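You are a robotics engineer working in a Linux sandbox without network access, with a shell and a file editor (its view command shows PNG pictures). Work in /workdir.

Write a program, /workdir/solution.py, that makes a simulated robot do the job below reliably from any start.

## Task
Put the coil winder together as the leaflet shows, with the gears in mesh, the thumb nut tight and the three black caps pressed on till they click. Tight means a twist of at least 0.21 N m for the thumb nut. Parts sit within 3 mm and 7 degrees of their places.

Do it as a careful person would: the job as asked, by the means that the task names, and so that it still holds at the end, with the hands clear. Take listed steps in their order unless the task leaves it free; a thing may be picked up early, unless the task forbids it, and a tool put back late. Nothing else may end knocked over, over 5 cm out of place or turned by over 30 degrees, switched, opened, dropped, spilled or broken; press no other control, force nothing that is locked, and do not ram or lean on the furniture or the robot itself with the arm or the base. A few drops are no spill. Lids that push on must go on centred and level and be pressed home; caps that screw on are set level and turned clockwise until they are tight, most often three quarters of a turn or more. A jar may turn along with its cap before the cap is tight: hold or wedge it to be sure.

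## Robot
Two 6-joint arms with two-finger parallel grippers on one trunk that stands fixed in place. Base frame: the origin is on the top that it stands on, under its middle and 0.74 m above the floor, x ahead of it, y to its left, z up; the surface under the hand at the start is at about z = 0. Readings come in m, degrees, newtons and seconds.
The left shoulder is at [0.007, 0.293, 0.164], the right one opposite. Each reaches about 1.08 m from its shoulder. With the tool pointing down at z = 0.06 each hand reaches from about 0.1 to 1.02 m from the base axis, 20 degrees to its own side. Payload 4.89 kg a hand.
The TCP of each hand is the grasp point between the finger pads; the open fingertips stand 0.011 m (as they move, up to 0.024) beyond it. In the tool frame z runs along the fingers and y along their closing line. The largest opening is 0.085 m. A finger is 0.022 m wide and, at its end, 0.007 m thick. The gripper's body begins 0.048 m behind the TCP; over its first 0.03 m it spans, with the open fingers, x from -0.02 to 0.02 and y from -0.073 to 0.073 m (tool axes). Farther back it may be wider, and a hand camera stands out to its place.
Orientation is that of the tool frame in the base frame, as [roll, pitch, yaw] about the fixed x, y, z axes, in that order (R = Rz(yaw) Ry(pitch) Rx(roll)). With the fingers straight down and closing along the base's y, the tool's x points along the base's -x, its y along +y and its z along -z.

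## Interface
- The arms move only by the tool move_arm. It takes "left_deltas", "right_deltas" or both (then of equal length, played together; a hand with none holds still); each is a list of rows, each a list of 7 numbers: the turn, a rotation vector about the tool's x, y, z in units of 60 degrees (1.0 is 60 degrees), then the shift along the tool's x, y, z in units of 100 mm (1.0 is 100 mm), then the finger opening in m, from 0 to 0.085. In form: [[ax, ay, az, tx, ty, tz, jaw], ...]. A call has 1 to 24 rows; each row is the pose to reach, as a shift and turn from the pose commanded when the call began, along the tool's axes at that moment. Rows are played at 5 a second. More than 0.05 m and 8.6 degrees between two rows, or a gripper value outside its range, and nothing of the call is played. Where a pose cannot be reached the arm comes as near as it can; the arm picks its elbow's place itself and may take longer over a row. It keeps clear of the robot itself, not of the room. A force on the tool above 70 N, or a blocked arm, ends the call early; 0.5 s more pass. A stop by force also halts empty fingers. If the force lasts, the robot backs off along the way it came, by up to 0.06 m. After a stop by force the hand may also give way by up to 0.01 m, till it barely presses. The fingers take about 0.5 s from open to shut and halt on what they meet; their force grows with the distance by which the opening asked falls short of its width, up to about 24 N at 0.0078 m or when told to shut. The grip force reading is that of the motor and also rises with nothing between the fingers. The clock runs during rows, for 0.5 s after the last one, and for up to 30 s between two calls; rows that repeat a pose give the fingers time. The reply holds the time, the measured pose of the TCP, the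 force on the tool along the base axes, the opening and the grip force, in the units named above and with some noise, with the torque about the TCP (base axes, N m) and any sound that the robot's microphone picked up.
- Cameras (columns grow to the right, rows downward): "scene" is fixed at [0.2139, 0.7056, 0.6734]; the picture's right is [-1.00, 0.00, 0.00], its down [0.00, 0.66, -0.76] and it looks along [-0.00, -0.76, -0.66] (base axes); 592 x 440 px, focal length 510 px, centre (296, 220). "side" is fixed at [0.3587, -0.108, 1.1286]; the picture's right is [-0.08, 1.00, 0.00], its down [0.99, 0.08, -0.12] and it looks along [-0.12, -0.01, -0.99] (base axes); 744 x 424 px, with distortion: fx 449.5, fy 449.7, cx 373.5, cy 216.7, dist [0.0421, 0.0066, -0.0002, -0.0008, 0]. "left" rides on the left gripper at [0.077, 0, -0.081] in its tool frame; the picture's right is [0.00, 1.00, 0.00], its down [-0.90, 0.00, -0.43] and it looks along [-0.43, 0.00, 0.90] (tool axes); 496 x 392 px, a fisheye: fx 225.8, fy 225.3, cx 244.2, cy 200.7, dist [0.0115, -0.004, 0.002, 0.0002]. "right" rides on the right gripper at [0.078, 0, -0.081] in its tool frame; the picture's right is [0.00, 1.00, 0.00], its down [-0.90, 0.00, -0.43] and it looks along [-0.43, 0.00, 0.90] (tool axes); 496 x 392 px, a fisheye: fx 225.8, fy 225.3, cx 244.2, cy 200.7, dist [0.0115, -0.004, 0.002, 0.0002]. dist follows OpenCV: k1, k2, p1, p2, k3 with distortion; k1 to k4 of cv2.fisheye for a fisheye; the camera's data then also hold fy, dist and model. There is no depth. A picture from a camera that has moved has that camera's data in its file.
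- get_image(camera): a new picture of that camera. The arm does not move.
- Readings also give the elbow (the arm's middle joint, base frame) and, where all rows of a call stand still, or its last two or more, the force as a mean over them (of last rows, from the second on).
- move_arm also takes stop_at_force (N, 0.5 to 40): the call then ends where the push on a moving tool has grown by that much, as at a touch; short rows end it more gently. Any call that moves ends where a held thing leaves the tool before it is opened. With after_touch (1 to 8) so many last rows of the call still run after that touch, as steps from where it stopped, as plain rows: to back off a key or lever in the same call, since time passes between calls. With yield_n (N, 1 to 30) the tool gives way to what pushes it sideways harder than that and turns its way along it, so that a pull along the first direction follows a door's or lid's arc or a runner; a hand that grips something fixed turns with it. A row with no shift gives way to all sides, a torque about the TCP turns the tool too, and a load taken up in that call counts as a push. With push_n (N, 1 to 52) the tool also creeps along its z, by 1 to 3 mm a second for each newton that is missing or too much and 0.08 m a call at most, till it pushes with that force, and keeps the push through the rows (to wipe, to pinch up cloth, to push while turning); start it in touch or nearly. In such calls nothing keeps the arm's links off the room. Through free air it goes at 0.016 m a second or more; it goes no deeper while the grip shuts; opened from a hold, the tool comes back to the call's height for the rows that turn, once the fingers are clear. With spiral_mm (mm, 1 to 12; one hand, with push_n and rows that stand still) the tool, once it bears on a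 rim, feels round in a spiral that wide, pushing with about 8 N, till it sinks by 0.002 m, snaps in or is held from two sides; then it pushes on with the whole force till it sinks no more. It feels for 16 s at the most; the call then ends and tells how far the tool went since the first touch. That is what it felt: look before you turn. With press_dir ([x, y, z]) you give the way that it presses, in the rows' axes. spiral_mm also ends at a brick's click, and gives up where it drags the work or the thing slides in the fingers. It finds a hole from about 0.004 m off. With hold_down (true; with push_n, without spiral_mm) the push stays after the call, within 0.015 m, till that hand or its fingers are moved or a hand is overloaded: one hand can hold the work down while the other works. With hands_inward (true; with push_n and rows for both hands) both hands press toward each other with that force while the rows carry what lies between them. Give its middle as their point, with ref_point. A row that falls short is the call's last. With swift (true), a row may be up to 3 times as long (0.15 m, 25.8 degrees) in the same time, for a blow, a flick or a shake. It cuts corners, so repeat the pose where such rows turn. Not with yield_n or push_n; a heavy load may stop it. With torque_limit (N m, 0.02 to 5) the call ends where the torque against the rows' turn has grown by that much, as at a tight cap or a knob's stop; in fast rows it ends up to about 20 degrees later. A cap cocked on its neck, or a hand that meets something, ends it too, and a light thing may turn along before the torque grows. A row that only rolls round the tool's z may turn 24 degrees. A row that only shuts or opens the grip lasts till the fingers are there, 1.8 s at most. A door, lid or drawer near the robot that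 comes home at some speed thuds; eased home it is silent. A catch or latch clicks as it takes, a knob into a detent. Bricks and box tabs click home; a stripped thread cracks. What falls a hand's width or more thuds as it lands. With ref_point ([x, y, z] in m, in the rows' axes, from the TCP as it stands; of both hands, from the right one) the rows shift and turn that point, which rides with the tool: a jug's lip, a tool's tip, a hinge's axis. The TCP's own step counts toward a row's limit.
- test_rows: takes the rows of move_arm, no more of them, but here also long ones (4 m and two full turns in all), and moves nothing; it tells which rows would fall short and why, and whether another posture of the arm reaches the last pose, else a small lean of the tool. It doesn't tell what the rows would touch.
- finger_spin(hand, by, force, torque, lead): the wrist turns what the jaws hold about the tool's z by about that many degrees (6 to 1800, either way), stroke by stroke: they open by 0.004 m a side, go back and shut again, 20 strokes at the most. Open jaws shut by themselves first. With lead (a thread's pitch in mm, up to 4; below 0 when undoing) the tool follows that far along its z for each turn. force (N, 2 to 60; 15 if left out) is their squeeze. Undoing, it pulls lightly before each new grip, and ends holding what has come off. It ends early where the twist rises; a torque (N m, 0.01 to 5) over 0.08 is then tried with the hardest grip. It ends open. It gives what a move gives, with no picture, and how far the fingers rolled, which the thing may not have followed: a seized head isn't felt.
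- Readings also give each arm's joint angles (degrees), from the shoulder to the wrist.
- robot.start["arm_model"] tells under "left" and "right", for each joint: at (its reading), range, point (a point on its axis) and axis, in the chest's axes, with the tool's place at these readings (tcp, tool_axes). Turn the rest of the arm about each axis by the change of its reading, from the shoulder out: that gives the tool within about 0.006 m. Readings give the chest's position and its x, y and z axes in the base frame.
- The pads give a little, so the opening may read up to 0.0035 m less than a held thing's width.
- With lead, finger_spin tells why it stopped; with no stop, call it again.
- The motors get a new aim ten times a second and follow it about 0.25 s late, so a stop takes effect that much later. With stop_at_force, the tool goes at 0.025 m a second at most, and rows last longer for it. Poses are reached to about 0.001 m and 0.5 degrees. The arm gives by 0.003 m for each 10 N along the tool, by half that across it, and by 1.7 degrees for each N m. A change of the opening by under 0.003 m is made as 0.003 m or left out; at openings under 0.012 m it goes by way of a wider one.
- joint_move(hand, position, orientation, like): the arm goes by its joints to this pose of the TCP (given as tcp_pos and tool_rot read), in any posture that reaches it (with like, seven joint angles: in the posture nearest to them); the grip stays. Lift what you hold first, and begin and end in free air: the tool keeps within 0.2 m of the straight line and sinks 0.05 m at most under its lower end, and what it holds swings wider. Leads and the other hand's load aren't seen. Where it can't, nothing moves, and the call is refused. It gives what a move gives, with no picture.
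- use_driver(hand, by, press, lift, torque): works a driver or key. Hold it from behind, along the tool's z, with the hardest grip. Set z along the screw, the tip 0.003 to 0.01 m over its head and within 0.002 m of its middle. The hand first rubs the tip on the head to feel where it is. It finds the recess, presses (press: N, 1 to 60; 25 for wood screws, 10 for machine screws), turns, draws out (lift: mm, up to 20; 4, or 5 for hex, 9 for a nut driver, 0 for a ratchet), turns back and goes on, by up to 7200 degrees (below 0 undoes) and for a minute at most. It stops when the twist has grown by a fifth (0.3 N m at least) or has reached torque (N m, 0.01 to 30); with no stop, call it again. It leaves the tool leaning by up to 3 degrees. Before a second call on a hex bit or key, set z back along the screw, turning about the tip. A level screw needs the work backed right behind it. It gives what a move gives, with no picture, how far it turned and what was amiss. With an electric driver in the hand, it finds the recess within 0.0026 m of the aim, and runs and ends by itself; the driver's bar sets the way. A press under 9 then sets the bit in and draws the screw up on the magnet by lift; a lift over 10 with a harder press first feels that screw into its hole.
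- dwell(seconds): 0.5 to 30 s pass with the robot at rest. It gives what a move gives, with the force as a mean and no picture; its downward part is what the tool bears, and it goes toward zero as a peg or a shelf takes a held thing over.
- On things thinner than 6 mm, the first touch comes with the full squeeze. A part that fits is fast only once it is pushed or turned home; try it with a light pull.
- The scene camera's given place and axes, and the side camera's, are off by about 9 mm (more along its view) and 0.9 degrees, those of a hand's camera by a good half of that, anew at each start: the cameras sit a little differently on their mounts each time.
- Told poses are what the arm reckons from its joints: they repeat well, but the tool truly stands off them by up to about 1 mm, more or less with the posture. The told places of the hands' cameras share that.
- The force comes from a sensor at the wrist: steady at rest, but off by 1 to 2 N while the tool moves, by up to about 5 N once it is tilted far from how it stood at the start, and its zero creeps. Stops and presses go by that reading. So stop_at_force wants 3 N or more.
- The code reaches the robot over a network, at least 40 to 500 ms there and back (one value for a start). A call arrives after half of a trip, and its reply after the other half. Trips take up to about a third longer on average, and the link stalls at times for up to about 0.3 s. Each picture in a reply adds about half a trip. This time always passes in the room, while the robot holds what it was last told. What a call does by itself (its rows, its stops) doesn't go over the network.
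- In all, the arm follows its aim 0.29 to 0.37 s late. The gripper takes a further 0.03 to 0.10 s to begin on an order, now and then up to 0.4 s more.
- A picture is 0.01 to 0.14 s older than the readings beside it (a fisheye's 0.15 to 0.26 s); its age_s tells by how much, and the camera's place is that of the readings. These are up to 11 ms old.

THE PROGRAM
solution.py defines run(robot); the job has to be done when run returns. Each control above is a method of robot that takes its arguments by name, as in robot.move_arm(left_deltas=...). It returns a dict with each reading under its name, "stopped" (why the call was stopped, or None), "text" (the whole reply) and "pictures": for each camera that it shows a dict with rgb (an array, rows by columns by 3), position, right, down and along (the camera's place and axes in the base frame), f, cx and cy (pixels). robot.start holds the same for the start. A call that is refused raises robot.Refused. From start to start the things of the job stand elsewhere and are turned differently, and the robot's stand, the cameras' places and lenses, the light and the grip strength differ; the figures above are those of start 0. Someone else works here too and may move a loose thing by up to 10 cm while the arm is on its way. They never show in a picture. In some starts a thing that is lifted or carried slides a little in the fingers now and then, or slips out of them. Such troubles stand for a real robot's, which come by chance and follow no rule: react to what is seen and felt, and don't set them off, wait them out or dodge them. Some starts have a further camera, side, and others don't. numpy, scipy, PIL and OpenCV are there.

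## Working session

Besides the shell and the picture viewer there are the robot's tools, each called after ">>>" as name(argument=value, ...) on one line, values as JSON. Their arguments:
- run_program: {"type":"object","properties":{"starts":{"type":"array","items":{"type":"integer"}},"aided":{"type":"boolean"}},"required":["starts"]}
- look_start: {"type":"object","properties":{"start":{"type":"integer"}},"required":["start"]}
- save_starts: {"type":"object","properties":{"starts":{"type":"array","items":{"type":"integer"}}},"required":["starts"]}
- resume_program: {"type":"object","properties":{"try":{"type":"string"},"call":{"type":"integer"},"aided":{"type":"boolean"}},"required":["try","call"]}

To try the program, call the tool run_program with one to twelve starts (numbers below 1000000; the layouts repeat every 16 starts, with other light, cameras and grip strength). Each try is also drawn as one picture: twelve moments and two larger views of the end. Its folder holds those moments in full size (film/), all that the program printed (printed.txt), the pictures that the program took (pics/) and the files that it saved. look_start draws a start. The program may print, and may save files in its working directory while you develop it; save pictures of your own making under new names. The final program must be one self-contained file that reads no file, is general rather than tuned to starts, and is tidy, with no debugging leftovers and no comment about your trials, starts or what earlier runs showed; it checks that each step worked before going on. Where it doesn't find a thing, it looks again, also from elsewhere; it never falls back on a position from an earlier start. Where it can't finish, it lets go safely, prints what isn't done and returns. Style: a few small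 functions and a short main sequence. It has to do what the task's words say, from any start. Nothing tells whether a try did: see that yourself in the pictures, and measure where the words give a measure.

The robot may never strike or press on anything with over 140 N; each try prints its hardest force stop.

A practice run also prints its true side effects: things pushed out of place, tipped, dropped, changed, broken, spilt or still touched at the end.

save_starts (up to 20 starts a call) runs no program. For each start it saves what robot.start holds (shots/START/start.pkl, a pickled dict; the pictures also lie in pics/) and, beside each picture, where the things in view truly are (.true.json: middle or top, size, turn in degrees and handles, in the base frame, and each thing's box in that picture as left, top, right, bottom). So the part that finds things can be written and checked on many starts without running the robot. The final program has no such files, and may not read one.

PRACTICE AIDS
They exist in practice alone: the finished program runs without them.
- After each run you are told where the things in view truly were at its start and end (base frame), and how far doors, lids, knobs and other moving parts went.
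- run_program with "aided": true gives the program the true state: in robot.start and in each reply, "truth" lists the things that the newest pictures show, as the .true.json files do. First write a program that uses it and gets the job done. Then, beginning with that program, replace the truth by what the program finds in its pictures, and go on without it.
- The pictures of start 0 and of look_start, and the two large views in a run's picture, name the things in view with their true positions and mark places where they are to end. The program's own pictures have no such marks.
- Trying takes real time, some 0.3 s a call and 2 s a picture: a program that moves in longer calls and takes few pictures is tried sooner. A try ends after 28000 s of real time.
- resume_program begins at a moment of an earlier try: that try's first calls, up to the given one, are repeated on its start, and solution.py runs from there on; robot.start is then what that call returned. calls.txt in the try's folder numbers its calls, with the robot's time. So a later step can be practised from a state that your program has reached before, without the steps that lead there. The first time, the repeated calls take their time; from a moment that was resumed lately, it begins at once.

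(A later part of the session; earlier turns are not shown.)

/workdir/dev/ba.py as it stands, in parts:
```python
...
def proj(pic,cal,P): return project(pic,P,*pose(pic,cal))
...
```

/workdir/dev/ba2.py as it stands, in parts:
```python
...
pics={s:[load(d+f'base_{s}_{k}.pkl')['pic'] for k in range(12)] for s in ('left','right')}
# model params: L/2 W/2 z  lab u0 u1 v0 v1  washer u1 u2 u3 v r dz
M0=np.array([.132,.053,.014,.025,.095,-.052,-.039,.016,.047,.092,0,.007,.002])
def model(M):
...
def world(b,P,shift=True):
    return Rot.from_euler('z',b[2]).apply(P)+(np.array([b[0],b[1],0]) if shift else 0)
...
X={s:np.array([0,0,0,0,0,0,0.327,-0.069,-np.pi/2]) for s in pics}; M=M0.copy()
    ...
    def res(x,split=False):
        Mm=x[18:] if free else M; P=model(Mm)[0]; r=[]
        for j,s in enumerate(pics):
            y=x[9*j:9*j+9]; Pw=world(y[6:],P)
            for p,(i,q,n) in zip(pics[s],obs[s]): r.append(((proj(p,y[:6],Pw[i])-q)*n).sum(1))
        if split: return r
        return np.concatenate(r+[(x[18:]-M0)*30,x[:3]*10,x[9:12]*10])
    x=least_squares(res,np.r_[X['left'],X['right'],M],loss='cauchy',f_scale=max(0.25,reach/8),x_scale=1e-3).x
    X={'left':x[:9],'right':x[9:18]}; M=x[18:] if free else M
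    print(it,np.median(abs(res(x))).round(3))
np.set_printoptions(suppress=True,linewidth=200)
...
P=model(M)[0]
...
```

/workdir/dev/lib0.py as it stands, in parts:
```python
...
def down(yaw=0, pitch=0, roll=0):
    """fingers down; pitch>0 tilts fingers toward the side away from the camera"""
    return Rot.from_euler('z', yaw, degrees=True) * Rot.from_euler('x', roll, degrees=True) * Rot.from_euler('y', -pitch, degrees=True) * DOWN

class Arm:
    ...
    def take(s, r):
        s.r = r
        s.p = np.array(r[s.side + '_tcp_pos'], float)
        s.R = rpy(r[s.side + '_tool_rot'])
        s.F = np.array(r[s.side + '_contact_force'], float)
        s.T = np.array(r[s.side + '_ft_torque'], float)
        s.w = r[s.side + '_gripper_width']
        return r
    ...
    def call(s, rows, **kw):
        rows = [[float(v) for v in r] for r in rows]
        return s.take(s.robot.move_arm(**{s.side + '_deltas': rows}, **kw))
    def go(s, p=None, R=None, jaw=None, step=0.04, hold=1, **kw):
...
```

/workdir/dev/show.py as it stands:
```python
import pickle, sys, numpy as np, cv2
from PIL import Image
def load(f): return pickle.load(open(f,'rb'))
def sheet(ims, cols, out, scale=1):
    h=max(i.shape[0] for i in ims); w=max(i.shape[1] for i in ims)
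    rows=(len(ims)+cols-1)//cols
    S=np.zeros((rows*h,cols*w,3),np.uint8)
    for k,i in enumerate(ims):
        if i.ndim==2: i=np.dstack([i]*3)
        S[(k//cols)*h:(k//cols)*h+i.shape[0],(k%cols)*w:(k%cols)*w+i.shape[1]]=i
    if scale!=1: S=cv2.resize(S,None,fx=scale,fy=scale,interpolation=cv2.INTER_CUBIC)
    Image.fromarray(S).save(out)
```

View /workdir/v/a.png

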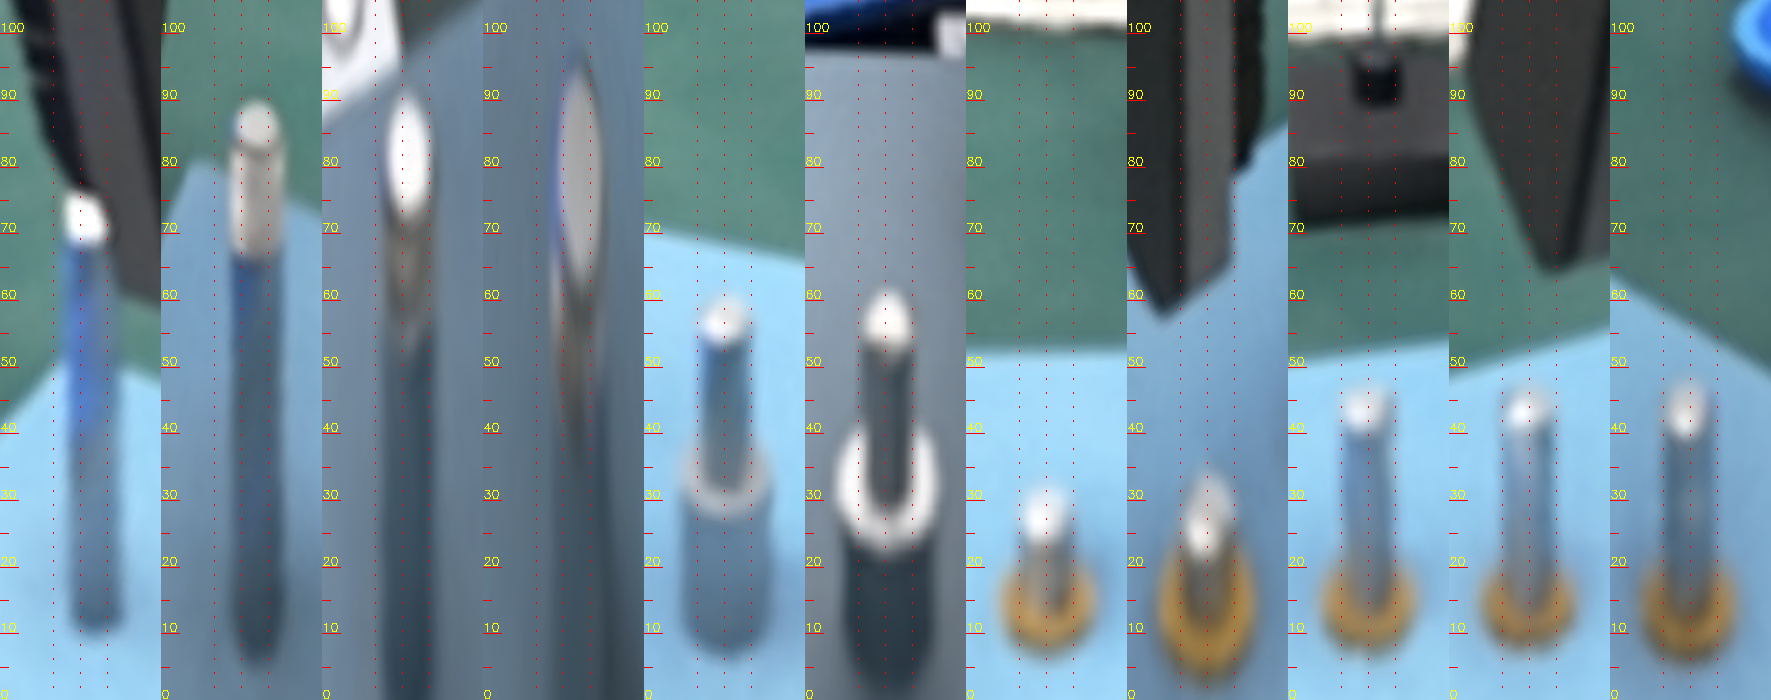

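```bash
cd /workdir/dev && cat >> lib0.py <<'EOF'
np.set_printoptions(suppress=True, linewidth=200, precision=4)
def tip(w): return 0.011 + (np.sqrt(0.05715**2 - (w/2 - 0.0049)**2) - 0.04304) * 13/14
def log(A, tag):
    r = A.r
    extra = [l for l in r['text'].split('\n') if not l.startswith(('left_', 'right_', 'chest', 'time_s', 'left joints', 'right joints'))]
    print(f"[{r['time_s']:.0f}] {tag}: p={(A.p*1e3).round(1)} rot={r[A.side+'_tool_rot']} F={A.F} T={A.T} w={A.w*1e3:.1f} g={r[A.side+'_gripper_force']} {extra if extra else ''}")
def exact(A, p, R):
    A.go(p, R)
    for _ in range(3):
        if np.linalg.norm(A.p - p) < 0.00025 and (A.R.inv()*R).magnitude() < 0.003: break
        A.go(p, R)
def rel(A, d, n=None, jaw=None, hold=1, turn=0, **kw):
    if jaw is not None: A.jaw = jaw
    d = A.R.inv().apply(d)
    n = n or max(1, int(np.ceil(np.linalg.norm(d)/0.02)))
    rows = [[0, 0, turn*k/n/60] + list(d*k/n*10) + [A.jaw] for k in range(1, n+1)]
    return A.call(rows + [rows[-1]]*hold, **kw)
def tr(A, name, tag=None):
    r = A.robot.get_image(camera=A.side)
    if tag: pickle.dump(dict(pic=r['pictures'][A.side], p=A.p, R=A.R.as_matrix(), truth=r.get('truth'), w=A.w), open(f'{tag}.pkl', 'wb'))
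    print('    truth', name, [(t['centre'], t['yaw'], t['tilt'], t['foot_top_z']) for t in r['truth'] if t['name'] == name])
POST = dict(spool=(-.098, 0), pulley=(-.036, -.022), pinion=(.016, 0), idler=(.0465, 0), crank=(.091, 0))
B0 = dict(left=(.327, -.0689, -89.9), right=(.3268, -.0697, -89.98))
def post(A, n):
    b = B0[A.side]
    return Rot.from_euler('z', b[2], degrees=True).apply([*POST[n], 0]) + [b[0], b[1], 0]
def Z(z): return np.array([0, 0, z])
def pick(A, c, w, ztip, yaw=0, extra=0.014):
    c = np.array([c[0], c[1], 0])
    A.go(c + Z(0.13), down(yaw), jaw=min(0.085, w + extra))
    exact(A, c + Z(ztip + tip(w) + 0.02), down(yaw))
    rel(A, Z(-0.02), stop_at_force=5); log(A, 'down')
    rel(A, Z(0), jaw=0.0, hold=2); log(A, 'shut')
    rel(A, Z(0.11)); log(A, 'up')
EOF
cat > e4.py <<'EOF'
def run(robot):
    L = Arm(robot, 'left')
    T = robot.start['truth']
    C = lambda n, i=0: np.array([t for t in T if t['name'] == n][i]['centre'])
    L.go([0.36, 0.0, 0.30])
    for w in (0.0, 0.03, 0.055, 0.085):
        exact(L, np.array([0.365, -0.05, 0.05]), down()); rel(L, Z(0), jaw=w, hold=3)
        rel(L, Z(0.012 + tip(w) + 0.004 - L.p[2])); log(L, 'pre')
        rel(L, Z(-0.008), n=16, stop_at_force=3); log(L, f'touch {w} tip {tip(w):.4f}')
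        L.take(robot.dwell(seconds=0.5)); log(L, 'dwell')
        rel(L, Z(0.02))
    rel(L, Z(0.1), jaw=0)
    for n, h in (('spool', .085), ('pulley', .058), ('pinion', .029), ('idler', .044)):
        exact(L, post(L, n) + Z(0.13), down(90)); rel(L, Z(h + 0.024 + 0.004 - L.p[2]))
        rel(L, Z(-0.010), n=20, stop_at_force=3); log(L, f'touch {n}')
        rel(L, Z(0.13 - L.p[2]))
    for n, i, w, h, seat in (('brake pad', 1, .04, .008, .012), ('wire spool', 0, .054, .04, .02), ('brake pad', 0, .04, .008, .06), ('pressure plate', 0, .032, .008, .068)):
        print('==', n)
        pick(L, C(n, i), w, 0.005)
        tr(L, n, f'held_{n[:4]}{i}')
        off = tip(w) + 0.001
        exact(L, post(L, 'spool') + Z(0.085 + off + 0.005), down()); log(L, 'over'); tr(L, n, f'over_{n[:4]}{i}')
        rel(L, Z(-0.012), n=12, stop_at_force=4); log(L, 'enter')
        if L.r['stopped']:
            rel(L, Z(0), hold=3, push_n=8, spiral_mm=4); log(L, 'spiral')
        rel(L, Z(seat + off - 0.003 - L.p[2]), n=20, stop_at_force=5); log(L, 'seat'); tr(L, n)
        rel(L, Z(0), jaw=w + 0.012, hold=2); log(L, 'open')
        rel(L, Z(0.14 - L.p[2])); tr(L, n, f'done_{n[:4]}{i}')
    pick(L, C('thumb nut'), 0.03, 0.006)
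    off = tip(0.03) + 0.002
    exact(L, post(L, 'spool') + Z(0.085 + off + 0.005), down()); log(L, 'over'); tr(L, 'thumb nut', 'over_nut')
    rel(L, Z(-0.012), n=24, stop_at_force=4); log(L, 'enter'); tr(L, 'thumb nut', 'on_nut')
EOF
cat lib0.py e4.py > ../solution.py
```

```text
(no output)
```

>>> run_program(starts=[0], aided=true)

```text
start 0: the program crashed; ended at 248 s after 158 calls; force stops 0; side effects: win nut is still touched; picture: runs/005_start0/film.png
truly, at the start (base frame, m): brake pad middle [0.166, 0.198, 0.008], turned -72.0 degrees; brake pad middle [0.336, 0.158, 0.008], turned -72.0 degrees; wire spool middle [0.305, 0.237, 0.024], turned -72.0 degrees; pressure plate middle [0.265, 0.135, 0.008], turned -72.0 degrees; guide pulley middle [0.193, 0.112, 0.011], turned -72.0 degrees; chuck pinion middle [0.21, -0.358, 0.022], turned -83.0 degrees; idler gear middle [0.225, -0.447, 0.014], turned -83.0 degrees; crank gear middle [0.358, -0.422, 0.023], turned -83.0 degrees; winding mandrel middle [0.464, -0.144, 0.032], turned -94.0 degrees; thumb nut middle [0.232, 0.219, 0.012], turned -72.0 degrees; push cap middle [0.279, -0.345, 0.011], turned -83.0 degrees; push cap middle [0.28, -0.401, 0.011], turned -83.0 degrees; push cap middle [0.343, -0.338, 0.011], turned -83.0 degrees; leaflet middle [0.64, -0.053, 0.133], turned -97.0 degrees; mandrel holder middle [0.464, -0.144, 0.009], turned -94.0 degrees; small carton middle [0.707, 0.36, 0.045], turned -84.0 degrees
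truly, at the end (base frame, m): brake pad middle [0.32, 0.08, 0.019], turned 75.0 degrees; brake pad middle [0.327, 0.028, 0.018], turned -66.0 degrees; wire spool middle [0.327, 0.028, 0.042], turned -75.0 degrees; pressure plate middle [0.327, 0.028, 0.066], turned -74.0 degrees; guide pulley middle [0.193, 0.112, 0.011], turned -72.0 degrees; chuck pinion middle [0.21, -0.358, 0.022], turned -83.0 degrees; idler gear middle [0.225, -0.447, 0.014], turned -83.0 degrees; crank gear middle [0.358, -0.422, 0.023], turned -83.0 degrees; winding mandrel middle [0.464, -0.144, 0.032], turned -94.0 degrees; thumb nut middle [0.327, 0.029, 0.098], turned -73.0 degrees; push cap middle [0.279, -0.345, 0.011], turned -83.0 degrees; push cap middle [0.28, -0.401, 0.011], turned -83.0 degrees; push cap middle [0.343, -0.338, 0.011], turned -83.0 degrees; spool parts tray middle [0.251, 0.178, 0.008], turned -72.0 degrees; mandrel holder middle [0.464, -0.144, 0.009], turned -94.0 degrees; leaflet middle [0.64, -0.053, 0.133], turned -97.0 degrees
0 
[209] shut: p=[265.1 135.3  28.7] rot=[-179.8, 0.1, -180.0] F=[-0.7 -0.8  0.2] T=[ 0.09 -0.09  0.01] w=31.3 g=23.6 
[211] up: p=[264.9 135.3 138.4] rot=[-179.8, 0.0, -180.0] F=[ 0.6 -0.6 -0.1] T=[0.07 0.1  0.  ] w=31.3 g=24.1 
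    truth pressure plate [([0.264, 0.135, 0.118], -72.0, 0, [0.114, 0.122])]
[217] over: p=[326.8  28.6 113.7] rot=[-179.7, -0.1, -180.0] F=[ 0.4 -0.7  0.1] T=[0.09 0.08 0.01] w=31.3 g=23.4 
    truth pressure plate [([0.326, 0.029, 0.093], -72.0, 0, [0.089, 0.097])]
[220] enter: p=[327.   28.6 102. ] rot=[-179.7, -0.1, -179.9] F=[ 0.5 -0.5  0.4] T=[0.04 0.07 0.03] w=31.3 g=23.6 
[225] seat: p=[327.4  28.6  89.9] rot=[-179.9, 0.0, 180.0] F=[ 1.1 -3.2  0.4] T=[-0.03  0.06  0.03] w=31.3 g=23.2 
    truth pressure plate [([0.327, 0.028, 0.069], -73.0, 0, [0.065, 0.073])]
[227] open: p=[326.1  29.4  88.8] rot=[-179.9, 0.0, 180.0] F=[ 0.9 -1.3  0.3] T=[0.15 0.13 0.02] w=44.3 g=0.0 
    truth pressure plate [([0.327, 0.028, 0.066], -74.0, 0, [0.062, 0.07])]
[238] down: p=[231.8 218.8  29.5] rot=[-180.0, 0.3, 180.0] F=[ 1.  -0.9  1. ] T=[0.1  0.15 0.01] w=44.3 g=0.0 
[240] shut: p=[231.7 218.8  29.5] rot=[-179.9, 0.2, 180.0] F=[-0.1 -0.4  0.8] T=[ 0.03 -0.02  0.01] w=29.1 g=24.1 
[242] up: p=[232.3 219.  139.4] rot=[-180.0, 0.2, 180.0] F=[-0.1 -1.1 -0.8] T=[0.15 0.01 0.  ] w=29.1 g=23.5 
[248] over: p=[326.3  29.3 115.3] rot=[-179.8, 0.1, 180.0] F=[ 0.6 -0.5 -0.7] T=[0.06 0.09 0.02] w=29.1 g=23.7 
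    truth thumb nut [([0.327, 0.029, 0.098], -73.0, 0, [0.09, 0.106])]
Traceback (most recent call last):
  File "solution.py", line 123, in run
    rel(L, Z(-0.012), n=24, stop_at_force=4); log(L, 'enter'); tr(L, 'thumb nut', 'on_nut')
    ~~~^^^^^^^^^^^^^^^^^^^^^^^^^^^^^^^^^^^^^
  File "solution.py", line 74, in rel
    return A.call(rows + [rows[-1]]*hold, **kw)
           ~~~~~~^^^^^^^^^^^^^^^^^^^^^^^^^^^^^^
  File "solution.py", line 31, in call
    return s.take(s.robot.move_arm(**{s.side + '_deltas': rows}, **kw))
                  ~~~~~~~~~~~~~~~~^^^^^^^^^^^^^^^^^^^^^^^^^^^^^^^^^^^^
Refused: the rows must be a list of 1 to 24 entries
```

```bash
cd /workdir && cat runs/$(ls runs | tail -1)/printed.txt | cut -c1-330; tail -2 runs/$(ls runs | tail -1)/calls.txt
```

```text
[12] pre: p=[365.2 -50.2  40.5] rot=[180.0, 0.3, -179.6] F=[ 0.5 -0.5  0.5] T=[0.06 0.07 0.  ] w=0.0 g=19.4 
[14] touch 0.0 tip 0.0239: p=[365.3 -50.2  37.4] rot=[180.0, 0.2, -179.6] F=[ 0.5 -0.5  0.6] T=[0.06 0.06 0.02] w=0.0 g=19.5 ["stopped in row 10 (left hand): the force on the tool changed by as much as was asked; the commanded pose now lies on the row's line, as far along as the tool got"]
[15] dwell: p=[365.2 -50.2  37.4] rot=[180.0, 0.3, -179.6] F=[ 0.8 -0.4  0.3] T=[0.06 0.11 0.02] w=0.0 g=19.9 
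[24] pre: p=[365.9 -51.2  39.4] rot=[-180.0, 0.4, -180.0] F=[ 0.6 -0.2  0.3] T=[0.03 0.09 0.01] w=30.1 g=0.0 
[27] touch 0.03 tip 0.0233: p=[365.6 -51.1  37.2] rot=[-180.0, 0.4, -180.0] F=[1.1 0.4 0.7] T=[-0.05  0.15  0.02] w=30.1 g=0.1 ["stopped in row 9 (left hand): the force on the tool changed by as much as was asked; the commanded pose now lies on the row's line, as far along as the tool got"]
[28] dwell: p=[365.6 -51.1  37.2] rot=[-180.0, 0.4, -180.0] F=[1.4 0.4 0. ] T=[-0.05  0.19  0.01] w=30.1 g=0.0 
[33] pre: p=[364.8 -50.1  35.4] rot=[-180.0, -0.1, -180.0] F=[ 0.5  0.1 -0.1] T=[-0.01  0.07  0.02] w=54.9 g=0.0 
[35] touch 0.055 tip 0.0198: p=[365.  -50.1  33.8] rot=[-180.0, -0.1, 179.9] F=[0.2 0.6 0.8] T=[-0.05  0.06  0.02] w=54.9 g=0.0 ["stopped in row 6 (left hand): the force on the tool changed by as much as was asked; the commanded pose now lies on the row's line, as far along as the tool got"]
[36] dwell: p=[365.  -50.1  33.8] rot=[-180.0, -0.1, 179.9] F=[-0.2  0.3  0.5] T=[-0.01  0.01  0.01] w=54.9 g=0.1 
[45] pre: p=[364.7 -49.   27. ] rot=[-180.0, 0.4, 179.9] F=[ 0.8 -0.5  0.4] T=[0.06 0.11 0.03] w=84.9 g=0.1 
[48] touch 0.085 tip 0.0110: p=[365.5 -49.1  24.7] rot=[-180.0, 0.4, 179.9] F=[ 0.7 -0.1  0.8] T=[-0.03  0.11  0.03] w=85.3 g=0.5 ["stopped in row 10 (left hand): the force on the tool changed by as much as was asked; the commanded pose now lies on the row's line, as far along as the tool got"]
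[49] dwell: p=[365.5 -49.1  24.7] rot=[-180.0, 0.4, 179.9] F=[ 0.8  0.  -0.1] T=[-0.04  0.13  0.02] w=85.3 g=0.3 
[62] touch spool: p=[327.2  29.3 111.6] rot=[179.9, -0.1, -90.1] F=[ 0.  -0.3  0.6] T=[0.05 0.03 0.01] w=0.0 g=19.0 ["stopped in row 5 (left hand): the force on the tool changed by as much as was asked; the commanded pose now lies on the row's line, as far along as the tool got"]
[72] touch pulley: p=[305.1 -32.7  82.5] rot=[-180.0, -0.2, -90.1] F=[ 0.2 -0.3  1.4] T=[0.05 0.05 0.02] w=0.0 g=19.4 ["stopped in row 9 (left hand): the force on the tool changed by as much as was asked; the commanded pose now lies on the row's line, as far along as the tool got"]
[84] touch pinion: p=[326.5 -84.3  53.4] rot=[-179.8, -0.3, -89.8] F=[ 0.7 -0.8  1. ] T=[0.08 0.09 0.02] w=0.0 g=20.0 ["stopped in row 11 (left hand): the force on the tool changed by as much as was asked; the commanded pose now lies on the row's line, as far along as the tool got"]
[94] touch idler: p=[ 327.3 -114.9   69.5] rot=[-180.0, 0.0, -90.1] F=[ 0.8 -0.3  0.9] T=[0.02 0.11 0.03] w=0.0 g=19.3 ["stopped in row 9 (left hand): the force on the tool changed by as much as was asked; the commanded pose now lies on the row's line, as far along as the tool got"]
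== brake pad
[106] down: p=[335.6 158.5  27.1] rot=[-179.7, 0.2, -179.8] F=[ 0.5 -0.4  1.3] T=[0.05 0.08 0.03] w=53.6 g=0.0 
[108] shut: p=[335.8 158.6  27.9] rot=[-179.8, 0.2, -179.8] F=[0.5 0.1 3.6] T=[0.01 0.18 0.02] w=28.8 g=21.2 
[110] up: p=[335.6 158.6 137.5] rot=[-179.8, 0.2, -179.8] F=[ 0.8 -0.1  0.4] T=[0.01 0.12 0.  ] w=28.8 g=21.5 
    truth brake pad [([0.166, 0.198, 0.008], -72.0, 0, [0.004, 0.012]), ([0.336, 0.159, 0.117], -74.0, 0, [0.113, 0.121])]
[116] over: p=[326.6  29.1 113.1] rot=[-179.9, -0.1, 179.8] F=[ 1.1 -0.8 -0.6] T=[0.1  0.16 0.01] w=28.8 g=21.4 
    truth brake pad [([0.166, 0.198, 0.008], -72.0, 0, [0.004, 0.012]), ([0.327, 0.029, 0.093], -74.0, 0, [0.089, 0.097])]
[117] enter: p=[326.7  29.2 112. ] rot=[-179.9, -0.1, 179.8] F=[ 0.8 -1.1  0.1] T=[0.14 0.11 0.01] w=28.8 g=21.6 ["stopped in row 5 (left hand): the force on the tool changed by as much as was asked; the commanded pose now lies on the row's line, as far along as the tool got"]
[124] spiral: p=[326.2  27.5 110.7] rot=[179.5, 0.4, 179.9] F=[-0.4 -0.1  0.7] T=[0.12 0.02 0.01] w=28.8 g=21.3 ['the left tool went since the first touch: [-0.0004, -0.0015, -0.0011]', 'stopped in row 4 (left hand): it sank and bears again, or is held from two sides; the commanded pose is now the measured one']
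[125] seat: p=[326.7  27.6 110.6] rot=[179.5, 0.5, 179.9] F=[-0.1 -0.4  0.5] T=[ 0.08 -0.02  0.01] w=28.8 g=22.1 ["stopped in row 2 (left hand): the force on the tool changed by as much as was asked; the commanded pose now lies on the row's line, as far along as the tool got"]
    truth brake pad [([0.166, 0.198, 0.008], -72.0, 0, [0.004, 0.012]), ([0.327, 0.028, 0.091], -74.0, 1, [0.087, 0.095])]
[127] open: p=[326.7  27.6 110.6] rot=[179.5, 0.5, 179.9] F=[-0.1 -0.5  0. ] T=[0.07 0.   0.  ] w=52.1 g=0.1 
    truth brake pad [([0.166, 0.198, 0.008], -72.0, 0, [0.004, 0.012]), ([0.327, 0.028, 0.018], -66.0, 0, [0.014, 0.022])]
== wire spool
[138] down: p=[304.5 236.3  25.2] rot=[180.0, 0.0, 179.9] F=[ 0.6 -0.7  0.6] T=[0.08 0.09 0.02] w=67.9 g=0.1 
[139] shut: p=[304.4 236.1  25.6] rot=[180.0, 0.0, 179.9] F=[-0.4  0.2  4. ] T=[-0.07  0.11 -0.04] w=52.4 g=23.3 
[142] up: p=[304.7 236.7 135.3] rot=[180.0, 0.0, 179.9] F=[ 0.3 -0.3 -2.7] T=[0.02 0.05 0.01] w=52.4 g=23.4 
    truth wire spool [([0.305, 0.237, 0.133], -74.0, 0, [0.113, 0.154])]
[145] over: p=[326.9  29.3 111. ] rot=[180.0, 0.0, 179.9] F=[ 0.6  0.7 -1.5] T=[-0.11  0.1   0.  ] w=52.4 g=23.1 
    truth wire spool [([0.327, 0.029, 0.109], -74.0, 0, [0.089, 0.129])]
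[147] enter: p=[326.7  29.  108. ] rot=[180.0, 0.0, 179.9] F=[-0.2  0.  -2. ] T=[-0.02 -0.01  0.01] w=52.4 g=23.3 ["stopped in row 7 (left hand): the force on the tool changed by as much as was asked; the commanded pose now lies on the row's line, as far along as the tool got"]
[156] spiral: p=[326.4  28.4  42.4] rot=[179.8, 0.0, -180.0] F=[ 0.3 -0.9 -0.9] T=[0.11 0.06 0.02] w=52.1 g=23.7 ['the left tool went since the first touch: [-0.0004, -0.0001, -0.0476]', 'stopped in row 4 (left hand): it sank and bears again, or is held from two sides; the commanded pose is now the measured one']
[158] seat: p=[326.4  28.5  42.6] rot=[179.8, 0.1, -180.0] F=[ 1.1 -0.9 -2.1] T=[0.03 0.08 0.01] w=52.1 g=23.1 ["stopped in row 6 (left hand): the force on the tool changed by as much as was asked; the commanded pose now lies on the row's line, as far along as the tool got"]
    truth wire spool [([0.327, 0.028, 0.042], -75.0, 0, [0.022, 0.062])]
[160] open: p=[326.4  28.5  42.7] rot=[179.8, 0.1, -180.0] F=[ 0.7 -0.5  0.6] T=[0.06 0.09 0.02] w=66.0 g=0.1 
    truth wire spool [([0.327, 0.028, 0.042], -75.0, 0, [0.022, 0.062])]
== brake pad
[170] down: p=[166.3 197.5  32.1] rot=[179.9, 0.1, -180.0] F=[ 0.4 -0.4  0.1] T=[0.03 0.06 0.04] w=53.9 g=0.0 ["left hand out of reach, approached as far as the arm can: row 1 (row 1: the arm would meet the robot's body; short by 0.005 m and 0.0 degrees)"]
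[172] shut: p=[166.1 197.5  32.8] rot=[-179.9, 0.0, 180.0] F=[-0.6  0.   3.5] T=[0.08 0.03 0.02] w=29.5 g=20.5 
[174] up: p=[165.7 197.4 141.8] rot=[-179.9, 0.0, 180.0] F=[ 0.8 -0.6  0.4] T=[0.07 0.11 0.  ] w=29.5 g=20.4 
    truth brake pad [([0.165, 0.199, 0.117], -73.0, 0, [0.113, 0.121]), ([0.327, 0.028, 0.018], -66.0, 0, [0.014, 0.022])]
[181] over: p=[328.   29.1 118.9] rot=[179.9, -0.1, 179.8] F=[  5.3 -14.7  45.7] T=[-0.28  0.    0.03] w=7.7 g=24.0 
    truth brake pad [([0.325, 0.043, 0.081], -71.0, 43, [0.062, 0.101]), ([0.327, 0.028, 0.018], -66.0, 0, [0.014, 0.022])]
[183] enter: p=[324.1  37.1 105.9] rot=[178.1, -1.2, 179.9] F=[ 0.6 -0.4  1.6] T=[0.03 0.13 0.02] w=0.0 g=17.0 ['stopped in row 1 (left hand): the held thing left the tool; the commanded pose is now the measured one']
[192] spiral: p=[323.9  45.2  85.1] rot=[178.2, -1.1, -179.6] F=[1.4 0.8 3.3] T=[-0.07  0.13  0.02] w=0.0 g=18.0 ['the left tool went since the first touch: [-0.0003, 0.008, -0.0209]', 'stopped in row 4 (left hand): it sank and bears again, or is held from two sides; the commanded pose is now the measured one']
[193] seat: p=[324.1  45.2  85.5] rot=[178.2, -1.2, -179.6] F=[-0.6 -0.3  4.1] T=[ 0.   -0.13  0.01] w=0.0 g=17.5 ["stopped in row 6 (left hand): the force on the tool changed by as much as was asked; the commanded pose now lies on the row's line, as far along as the tool got"]
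    truth brake pad [([0.32, 0.08, 0.019], 75.0, 176, [0.013, 0.025]), ([0.327, 0.028, 0.018], -66.0, 0, [0.014, 0.022])]
[196] open: p=[324.   45.6  85.5] rot=[178.4, -1.1, -179.4] F=[0.3 0.5 3.6] T=[-0.02  0.07  0.01] w=58.0 g=0.6 
    truth brake pad [([0.32, 0.08, 0.019], 75.0, 176, [0.013, 0.025]), ([0.327, 0.028, 0.018], -66.0, 0, [0.014, 0.022])]
== pressure plate
[207] down: p=[265.1 135.3  28.6] rot=[-179.8, 0.1, -180.0] F=[-0.7 -1.1  0.2] T=[ 0.15 -0.08  0.02] w=46.5 g=0.0 
[209] shut: p=[265.1 135.3  28.7] rot=[-179.8, 0.1, -180.0] F=[-0.7 -0.8  0.2] T=[ 0.09 -0.09  0.01] w=31.3 g=23.6 
[211] up: p=[264.9 135.3 138.4] rot=[-179.8, 0.0, -180.0] F=[ 0.6 -0.6 -0.1] T=[0.07 0.1  0.  ] w=31.3 g=24.1 
    truth pressure plate [([0.264, 0.135, 0.118], -72.0, 0, [0.114, 0.122])]
[217] over: p=[326.8  28.6 113.7] rot=[-179.7, -0.1, -180.0] F=[ 0.4 -0.7  0.1] T=[0.09 0.08 0.01] w=31.3 g=23.4 
    truth pressure plate [([0.326, 0.029, 0.093], -72.0, 0, [0.089, 0.097])]
[220] enter: p=[327.   28.6 102. ] rot=[-179.7, -0.1, -179.9] F=[ 0.5 -0.5  0.4] T=[0.04 0.07 0.03] w=31.3 g=23.6 
[225] seat: p=[327.4  28.6  89.9] rot=[-179.9, 0.0, 180.0] F=[ 1.1 -3.2  0.4] T=[-0.03  0.06  0.03] w=31.3 g=23.2 
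    truth pressure plate [([0.327, 0.028, 0.069], -73.0, 0, [0.065, 0.073])]
[227] open: p=[326.1  29.4  88.8] rot=[-179.9, 0.0, 180.0] F=[ 0.9 -1.3  0.3] T=[0.15 0.13 0.02] w=44.3 g=0.0 
    truth pressure plate [([0.327, 0.028, 0.066], -74.0, 0, [0.062, 0.07])]
[238] down: p=[231.8 218.8  29.5] rot=[-180.0, 0.3, 180.0] F=[ 1.  -0.9  1. ] T=[0.1  0.15 0.01] w=44.3 g=0.0 
[240] shut: p=[231.7 218.8  29.5] rot=[-179.9, 0.2, 180.0] F=[-0.1 -0.4  0.8] T=[ 0.03 -0.02  0.01] w=29.1 g=24.1 
[242] up: p=[232.3 219.  139.4] rot=[-180.0, 0.2, 180.0] F=[-0.1 -1.1 -0.8] T=[0.15 0.01 0.  ] w=29.1 g=23.5 
[248] over: p=[326.3  29.3 115.3] rot=[-179.8, 0.1, 180.0] F=[ 0.6 -0.5 -0.7] T=[0.06 0.09 0.02] w=29.1 g=23.7 
    truth thumb nut [([0.327, 0.029, 0.098], -73.0, 0, [0.09, 0.106])]
Traceback (most recent call last):
  File "solution.py", line 123, in run
    rel(L, Z(-0.012), n=24, stop_at_force=4); log(L, 'enter'); tr(L, 'thumb nut', 'on_nut')
    ~~~^^^^^^^^^^^^^^^^^^^^^^^^^^^^^^^^^^^^^
  File "solution.py", line 74, in rel
    return A.call(rows + [rows[-1]]*hold, **kw)
           ~~~~~~^^^^^^^^^^^^^^^^^^^^^^^^^^^^^^
  File "solution.py", line 31, in call
    return s.take(s.robot.move_arm(**{s.side + '_deltas': rows}, **kw))
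                  ~~~~~~~~~~~~~~~~^^^^^^^^^^^^^^^^^^^^^^^^^^^^^^^^^^^^
Refused: the rows must be a list of 1 to 24 entries
156 247.7 s move_arm
157 247.8 s get_image
```

```bash
cd /workdir/dev && python3 -c "
from show import *
d='../runs/005_start0/'
ns=['held_brak1','over_brak1','held_wire0','over_wire0','held_pres0','over_pres0','over_nut','done_pres0']
sheet([load(d+f'{n}.pkl')['pic']['rgb'][::-1,::-1][50:250,150:350] for n in ns],4,'../v/a.png',2.2)
"; sed -i 's/M0=np.array(\[.132,.053,.014/M0=np.array([.134,.054,.014/; s/(x\[18:\]-M0)\*30,/(x[18:]-M0)*30,(x[20:21]-.014)*1e5,/' ba2.py; python3 ba2.py | tail -29
```

```text
6 0.195
left [-2.74 -0.18  2.16] [-0.08   0.178 -0.057] [326.88 -68.89] -89.782
right [-3.54  8.76 -4.61] [-0.166  0.217  0.315] [326.63 -69.68] -89.952
[133.84  54.28  14.    24.9   95.64 -52.07 -38.01  16.24  46.71  91.21   0.49   7.03   1.12]
[0.31, 0.17, 0.19, 0.12, 0.15, 0.23, 0.2, 0.23, 0.27, 0.21, 0.2, 0.14, 0.53, 0.11, 0.13, 0.19, 0.15, 0.22, 0.26, 0.3, 0.21, 0.33, 0.13, 0.22]
left 70 [ 0.64 -0.49 -0.49 -5.05] 0.16
left 69 [ 0.2  -0.1   0.05  0.7 ] 0.12
left 68 [0.09 0.08 0.1  1.23] 0.17
left 69 [-0.08  0.05  0.32 -0.51] 0.1
left 70 [ 0.01 -0.01 -0.19 -2.17] 0.09
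left 70 [ 0.13 -0.08  0.29 -1.37] 0.17
left 73 [ 0.26 -0.25 -1.08 -3.29] 0.12
left 75 [-0.4   0.13  0.07  3.28] 0.13
left 56 [-0.34  0.21  0.09 -0.31] 0.08
left 58 [ 0.23 -0.16 -0.48 -1.88] 0.18
left 57 [ 0.59  0.66 -2.02 -4.42] 0.16
left 74 [-0.26  0.    0.28  0.43] 0.1
right 73 [ 1.   -0.06 -0.38 -3.42] 0.17
right 72 [-0.21  0.04  0.26  0.31] 0.09
right 70 [-0.04  0.14  0.16  0.88] 0.11
right 70 [-0.   -0.16  0.35  2.23] 0.13
right 74 [ 0.23 -0.12 -0.11 -3.33] 0.13
right 73 [-0.13 -0.26  0.62  0.8 ] 0.17
right 74 [ 0.16  0.52  0.57 -1.8 ] 0.17
right 79 [-0.73  0.01  0.09  0.26] 0.15
right 68 [-0.02  0.11 -0.33 -1.97] 0.14
right 64 [ 0.26 -0.5  -0.89 -3.28] 0.21
right 65 [ 0.31 -0.04 -0.9  -3.31] 0.14
right 77 [-0.48  0.15  0.2   0.85] 0.11
```

View /workdir/v/a.png

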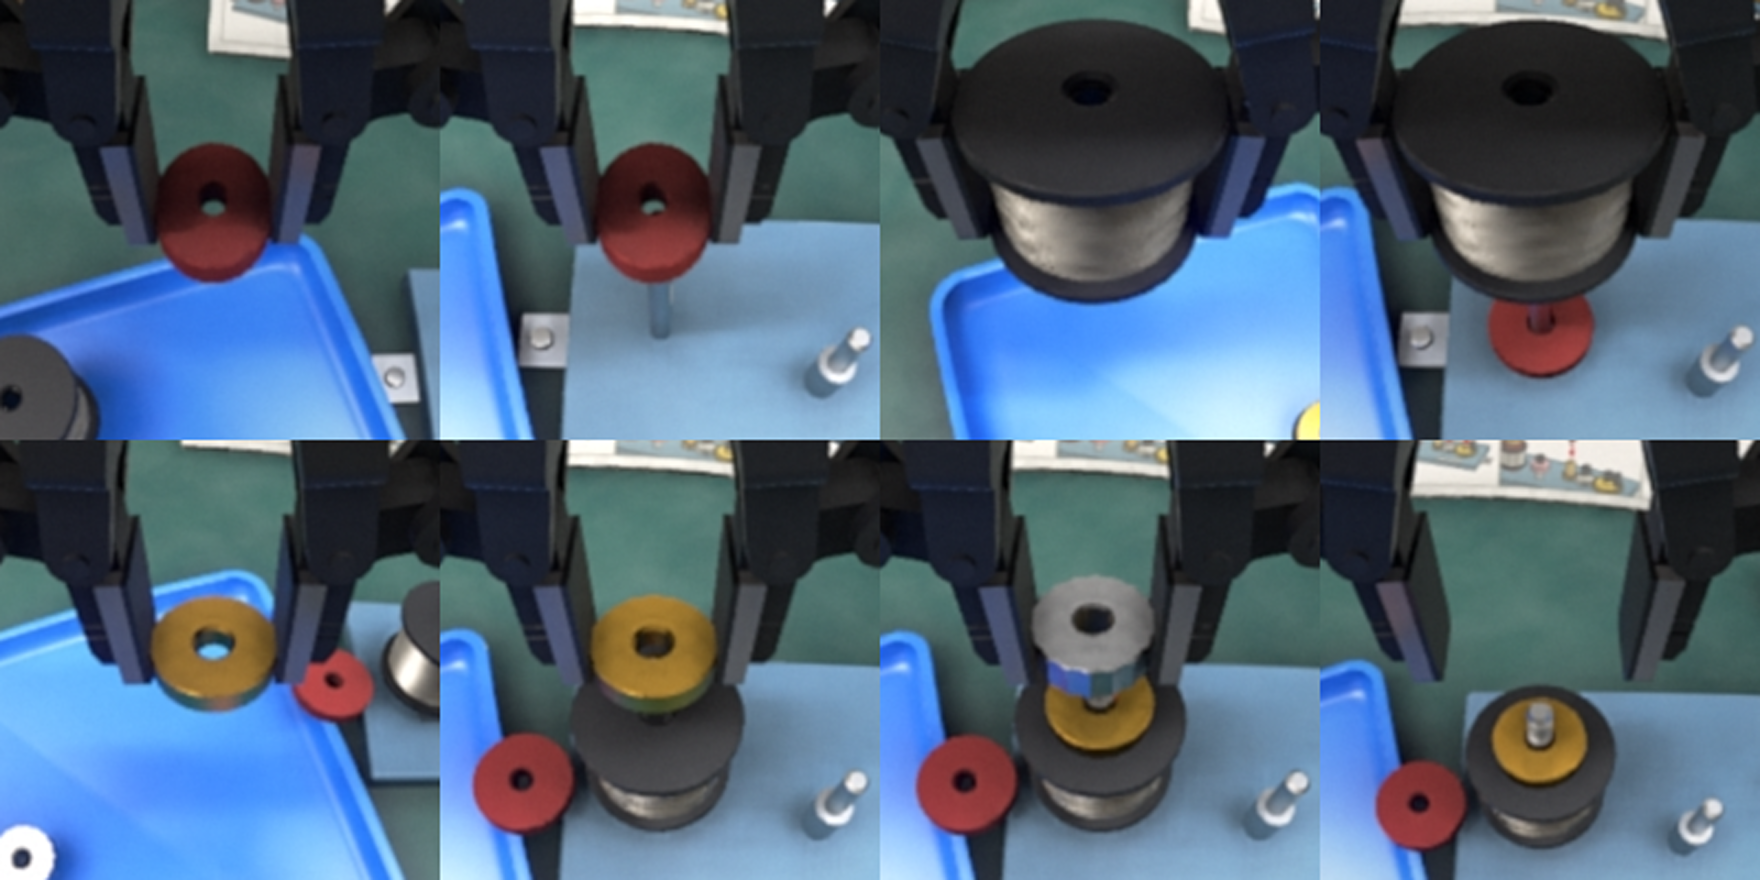

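```bash
cd /workdir/dev && cat > ba3.py <<'EOF'
exec(open('ba2.py').read().split("np.set_printoptions")[0].replace("print(it,np.median(abs(res(x))).round(3))","pass"))
np.set_printoptions(suppress=True,linewidth=200)
def run(mask,pv,label):
    def res2(x):
        Mm=x[18:31].copy(); Mm[2]=.014; P,N,K=model(Mm); e=x[31:40]*mask; r=[]
        P[K==0,2]+=e[0]; v=x[40:].reshape(2,12,6)*pv
        for j,s in enumerate(pics):
            y=x[9*j:9*j+9]; Pw=world(y[6:],P)
            for k,(p,(i,q,n)) in enumerate(zip(pics[s],obs[s])):
                p=dict(p); p['f']=p['f']*(1+e[1]); p['fy']=p['fy']*(1+e[1]+e[5]); p['cx']=p['cx']+e[2]*200; p['cy']=p['cy']+e[3]*200; p['dist']=p['dist']+[e[4],0,0,0]
                r.append(((proj(p,y[:6]+v[j,k],Pw[i])-q)*n).sum(1)+e[6])
        return np.concatenate(r+[(x[18:31]-M0)*30,x[31:40]*.1,(x[40:].reshape(-1,6)*0.12/np.array([.00015]*3+[.0008]*3)).ravel()])
    x=np.r_[X['left'],X['right'],M,np.zeros(9),np.zeros(144)]
    n=len(x) if pv else 40
    f=lambda z:res2(np.r_[z,np.zeros(len(x)-n)])
    z=least_squares(f,x[:n],loss='soft_l1',f_scale=.2,x_scale=1e-3,max_nfev=15); x[:n]=z.x
    print(label,'cost %.1f'%z.cost,'med %.3f'%np.median(abs(z.fun[:1600])),'e',(x[31:38]*[1e3,1e3,200,200,1,1e3,1]).round(3))
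    print('   ',(x[18:31]*1e3).round(2))
    for j in (0,9): print('   ',(x[j:j+3]*1e3).round(2),np.degrees(x[j+3:j+6]).round(3),(x[j+6:j+8]*1e3).round(2),np.degrees(x[j+8]).round(3))
    if pv: print((x[40:].reshape(-1,6).std(0)*1e3).round(2))
run(np.array([1,0,0,0,0,0,0,0,0]),0,'edge z')
run(np.array([1,1,1,1,1,1,0,0,0]),0,'edge z+intr')
run(np.array([1,0,0,0,0,0,0,0,0]),1,'edge z+perview')
run(np.array([1,1,1,1,1,1,0,0,0]),1,'all')
EOF
time python3 ba3.py
```

```text
edge z cost 44.8 med 0.189 e [-2.109  0.     0.     0.     0.     0.     0.   ]
    [134.43  54.31  14.    24.87  95.43 -50.21 -38.53  16.22  46.66  91.14   0.03   7.05   0.5 ]
    [-2.54 -0.28  2.97] [-0.029  0.13  -0.031] [327.37 -68.92] -89.843
    [-3.43  8.71 -3.72] [-0.097  0.195  0.269] [327.07 -69.67] -89.946
edge z+intr cost 43.3 med 0.188 e [-2.237  3.468  1.929  1.042  0.    -2.124  0.   ]
    [134.51  54.33  14.    24.88  95.47 -43.58 -38.55  16.24  46.69  91.16   0.     7.04   0.65]
    [-2.42 -0.18  2.05] [-0.298  0.592 -0.024] [327.4  -68.89] -89.821
    [-3.36  8.77 -4.68] [-0.38   0.67   0.272] [327.09 -69.65] -89.907
edge z+perview cost 26.9 med 0.116 e [-2.208  0.    -0.     0.    -0.    -0.    -0.   ]
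    [134.76  54.53  14.    25.1   95.71 -52.4  -38.69  16.43  46.91  91.43  -0.06   7.02   0.24]
    [-2.61  0.75  2.34] [0.224 0.136 0.064] [327.31 -68.9 ] -89.968
    [-3.85  8.1  -4.39] [-0.21   0.319  0.25 ] [326.95 -69.29] -89.925
[0.12 0.17 0.56 1.08 0.84 1.07]
all cost 26.6 med 0.115 e [-2.297  5.987 -2.065  0.752 -0.     0.091  0.   ]
    [134.11  54.29  14.    25.01  95.28 -50.43 -38.51  16.34  46.69  91.    -0.05   6.98   0.28]
    [-2.85  0.68  1.93] [ 0.01  -0.329  0.045] [327.26 -68.96] -89.98
    [-4.13  7.98 -4.82] [-0.426 -0.145  0.22 ] [326.9  -69.36] -89.931
[0.14 0.18 0.56 1.02 0.7  1.17]
real	0m16.734s
user	0m23.772s
sys	0m0.127s
```

```bash
cd /workdir/dev && cat > e5.py <<'EOF'
def run(robot):
    L = Arm(robot, 'left')
    L.go([0.36, 0.0, 0.30]); L.go([0.33, 0.03, 0.14], down())
    def cam():
        p = robot.get_image(camera='left')['pictures']['left']; return p
    ps = []
    for k in range(6):
        L.take(robot.dwell(seconds=0.5)); print('still', L.p * 1e3, L.r['left_tool_rot'], L.r['left_joint angles'])
    for k in range(4):
        p = cam(); print('cam', p['position'] * 1e3, p['along'], p['right'])
    for ax in range(3):
        out = []; c = 0
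        for s in [1] * 8 + [-1] * 12 + [1] * 4:
            d = np.zeros(3); d[ax] = s * 0.0003; c += s * 0.3
            rel(L, d, hold=0); out.append((c, *(L.p * 1e3 - [330, 30, 140])))
        print('axis', ax); print(np.array(out).T.round(1))
    rng = np.random.default_rng(0)
    for mode in ('plain', 'ease', 'dither'):
        out = []
        for k in range(8):
            d = rng.normal(size=3); d *= 0.04 / np.linalg.norm(d); d[2] = abs(d[2])
            if mode == 'plain': f = [.5, 1, .5, 0, 0]; rows = [d * v for v in f]
            if mode == 'ease': rows = [d * v for v in [.5, 1, .5, .25, .1, .04, .015, .005, 0, 0]]
            if mode == 'dither': rows = [d * v for v in [.5, 1, .5, 0]] + [np.array([1, 1, 1]) * a * 1e-3 for a in (2, -1.6, 1.2, -.9, .6, -.3, 0, 0)]
            L.call([[0, 0, 0] + list(L.R.inv().apply(r) * 10) + [L.jaw] for r in rows])
            a = L.p * 1e3 - [330, 30, 140]; L.take(robot.dwell(seconds=1.0))
            out.append((*a, *(L.p * 1e3 - [330, 30, 140]), *(L.R * down().inv()).as_rotvec(degrees=True)))
        print(mode); print(np.array(out).T.round(1))
EOF
cat lib0.py e5.py > ../solution.py
```

```text
(no output)
```

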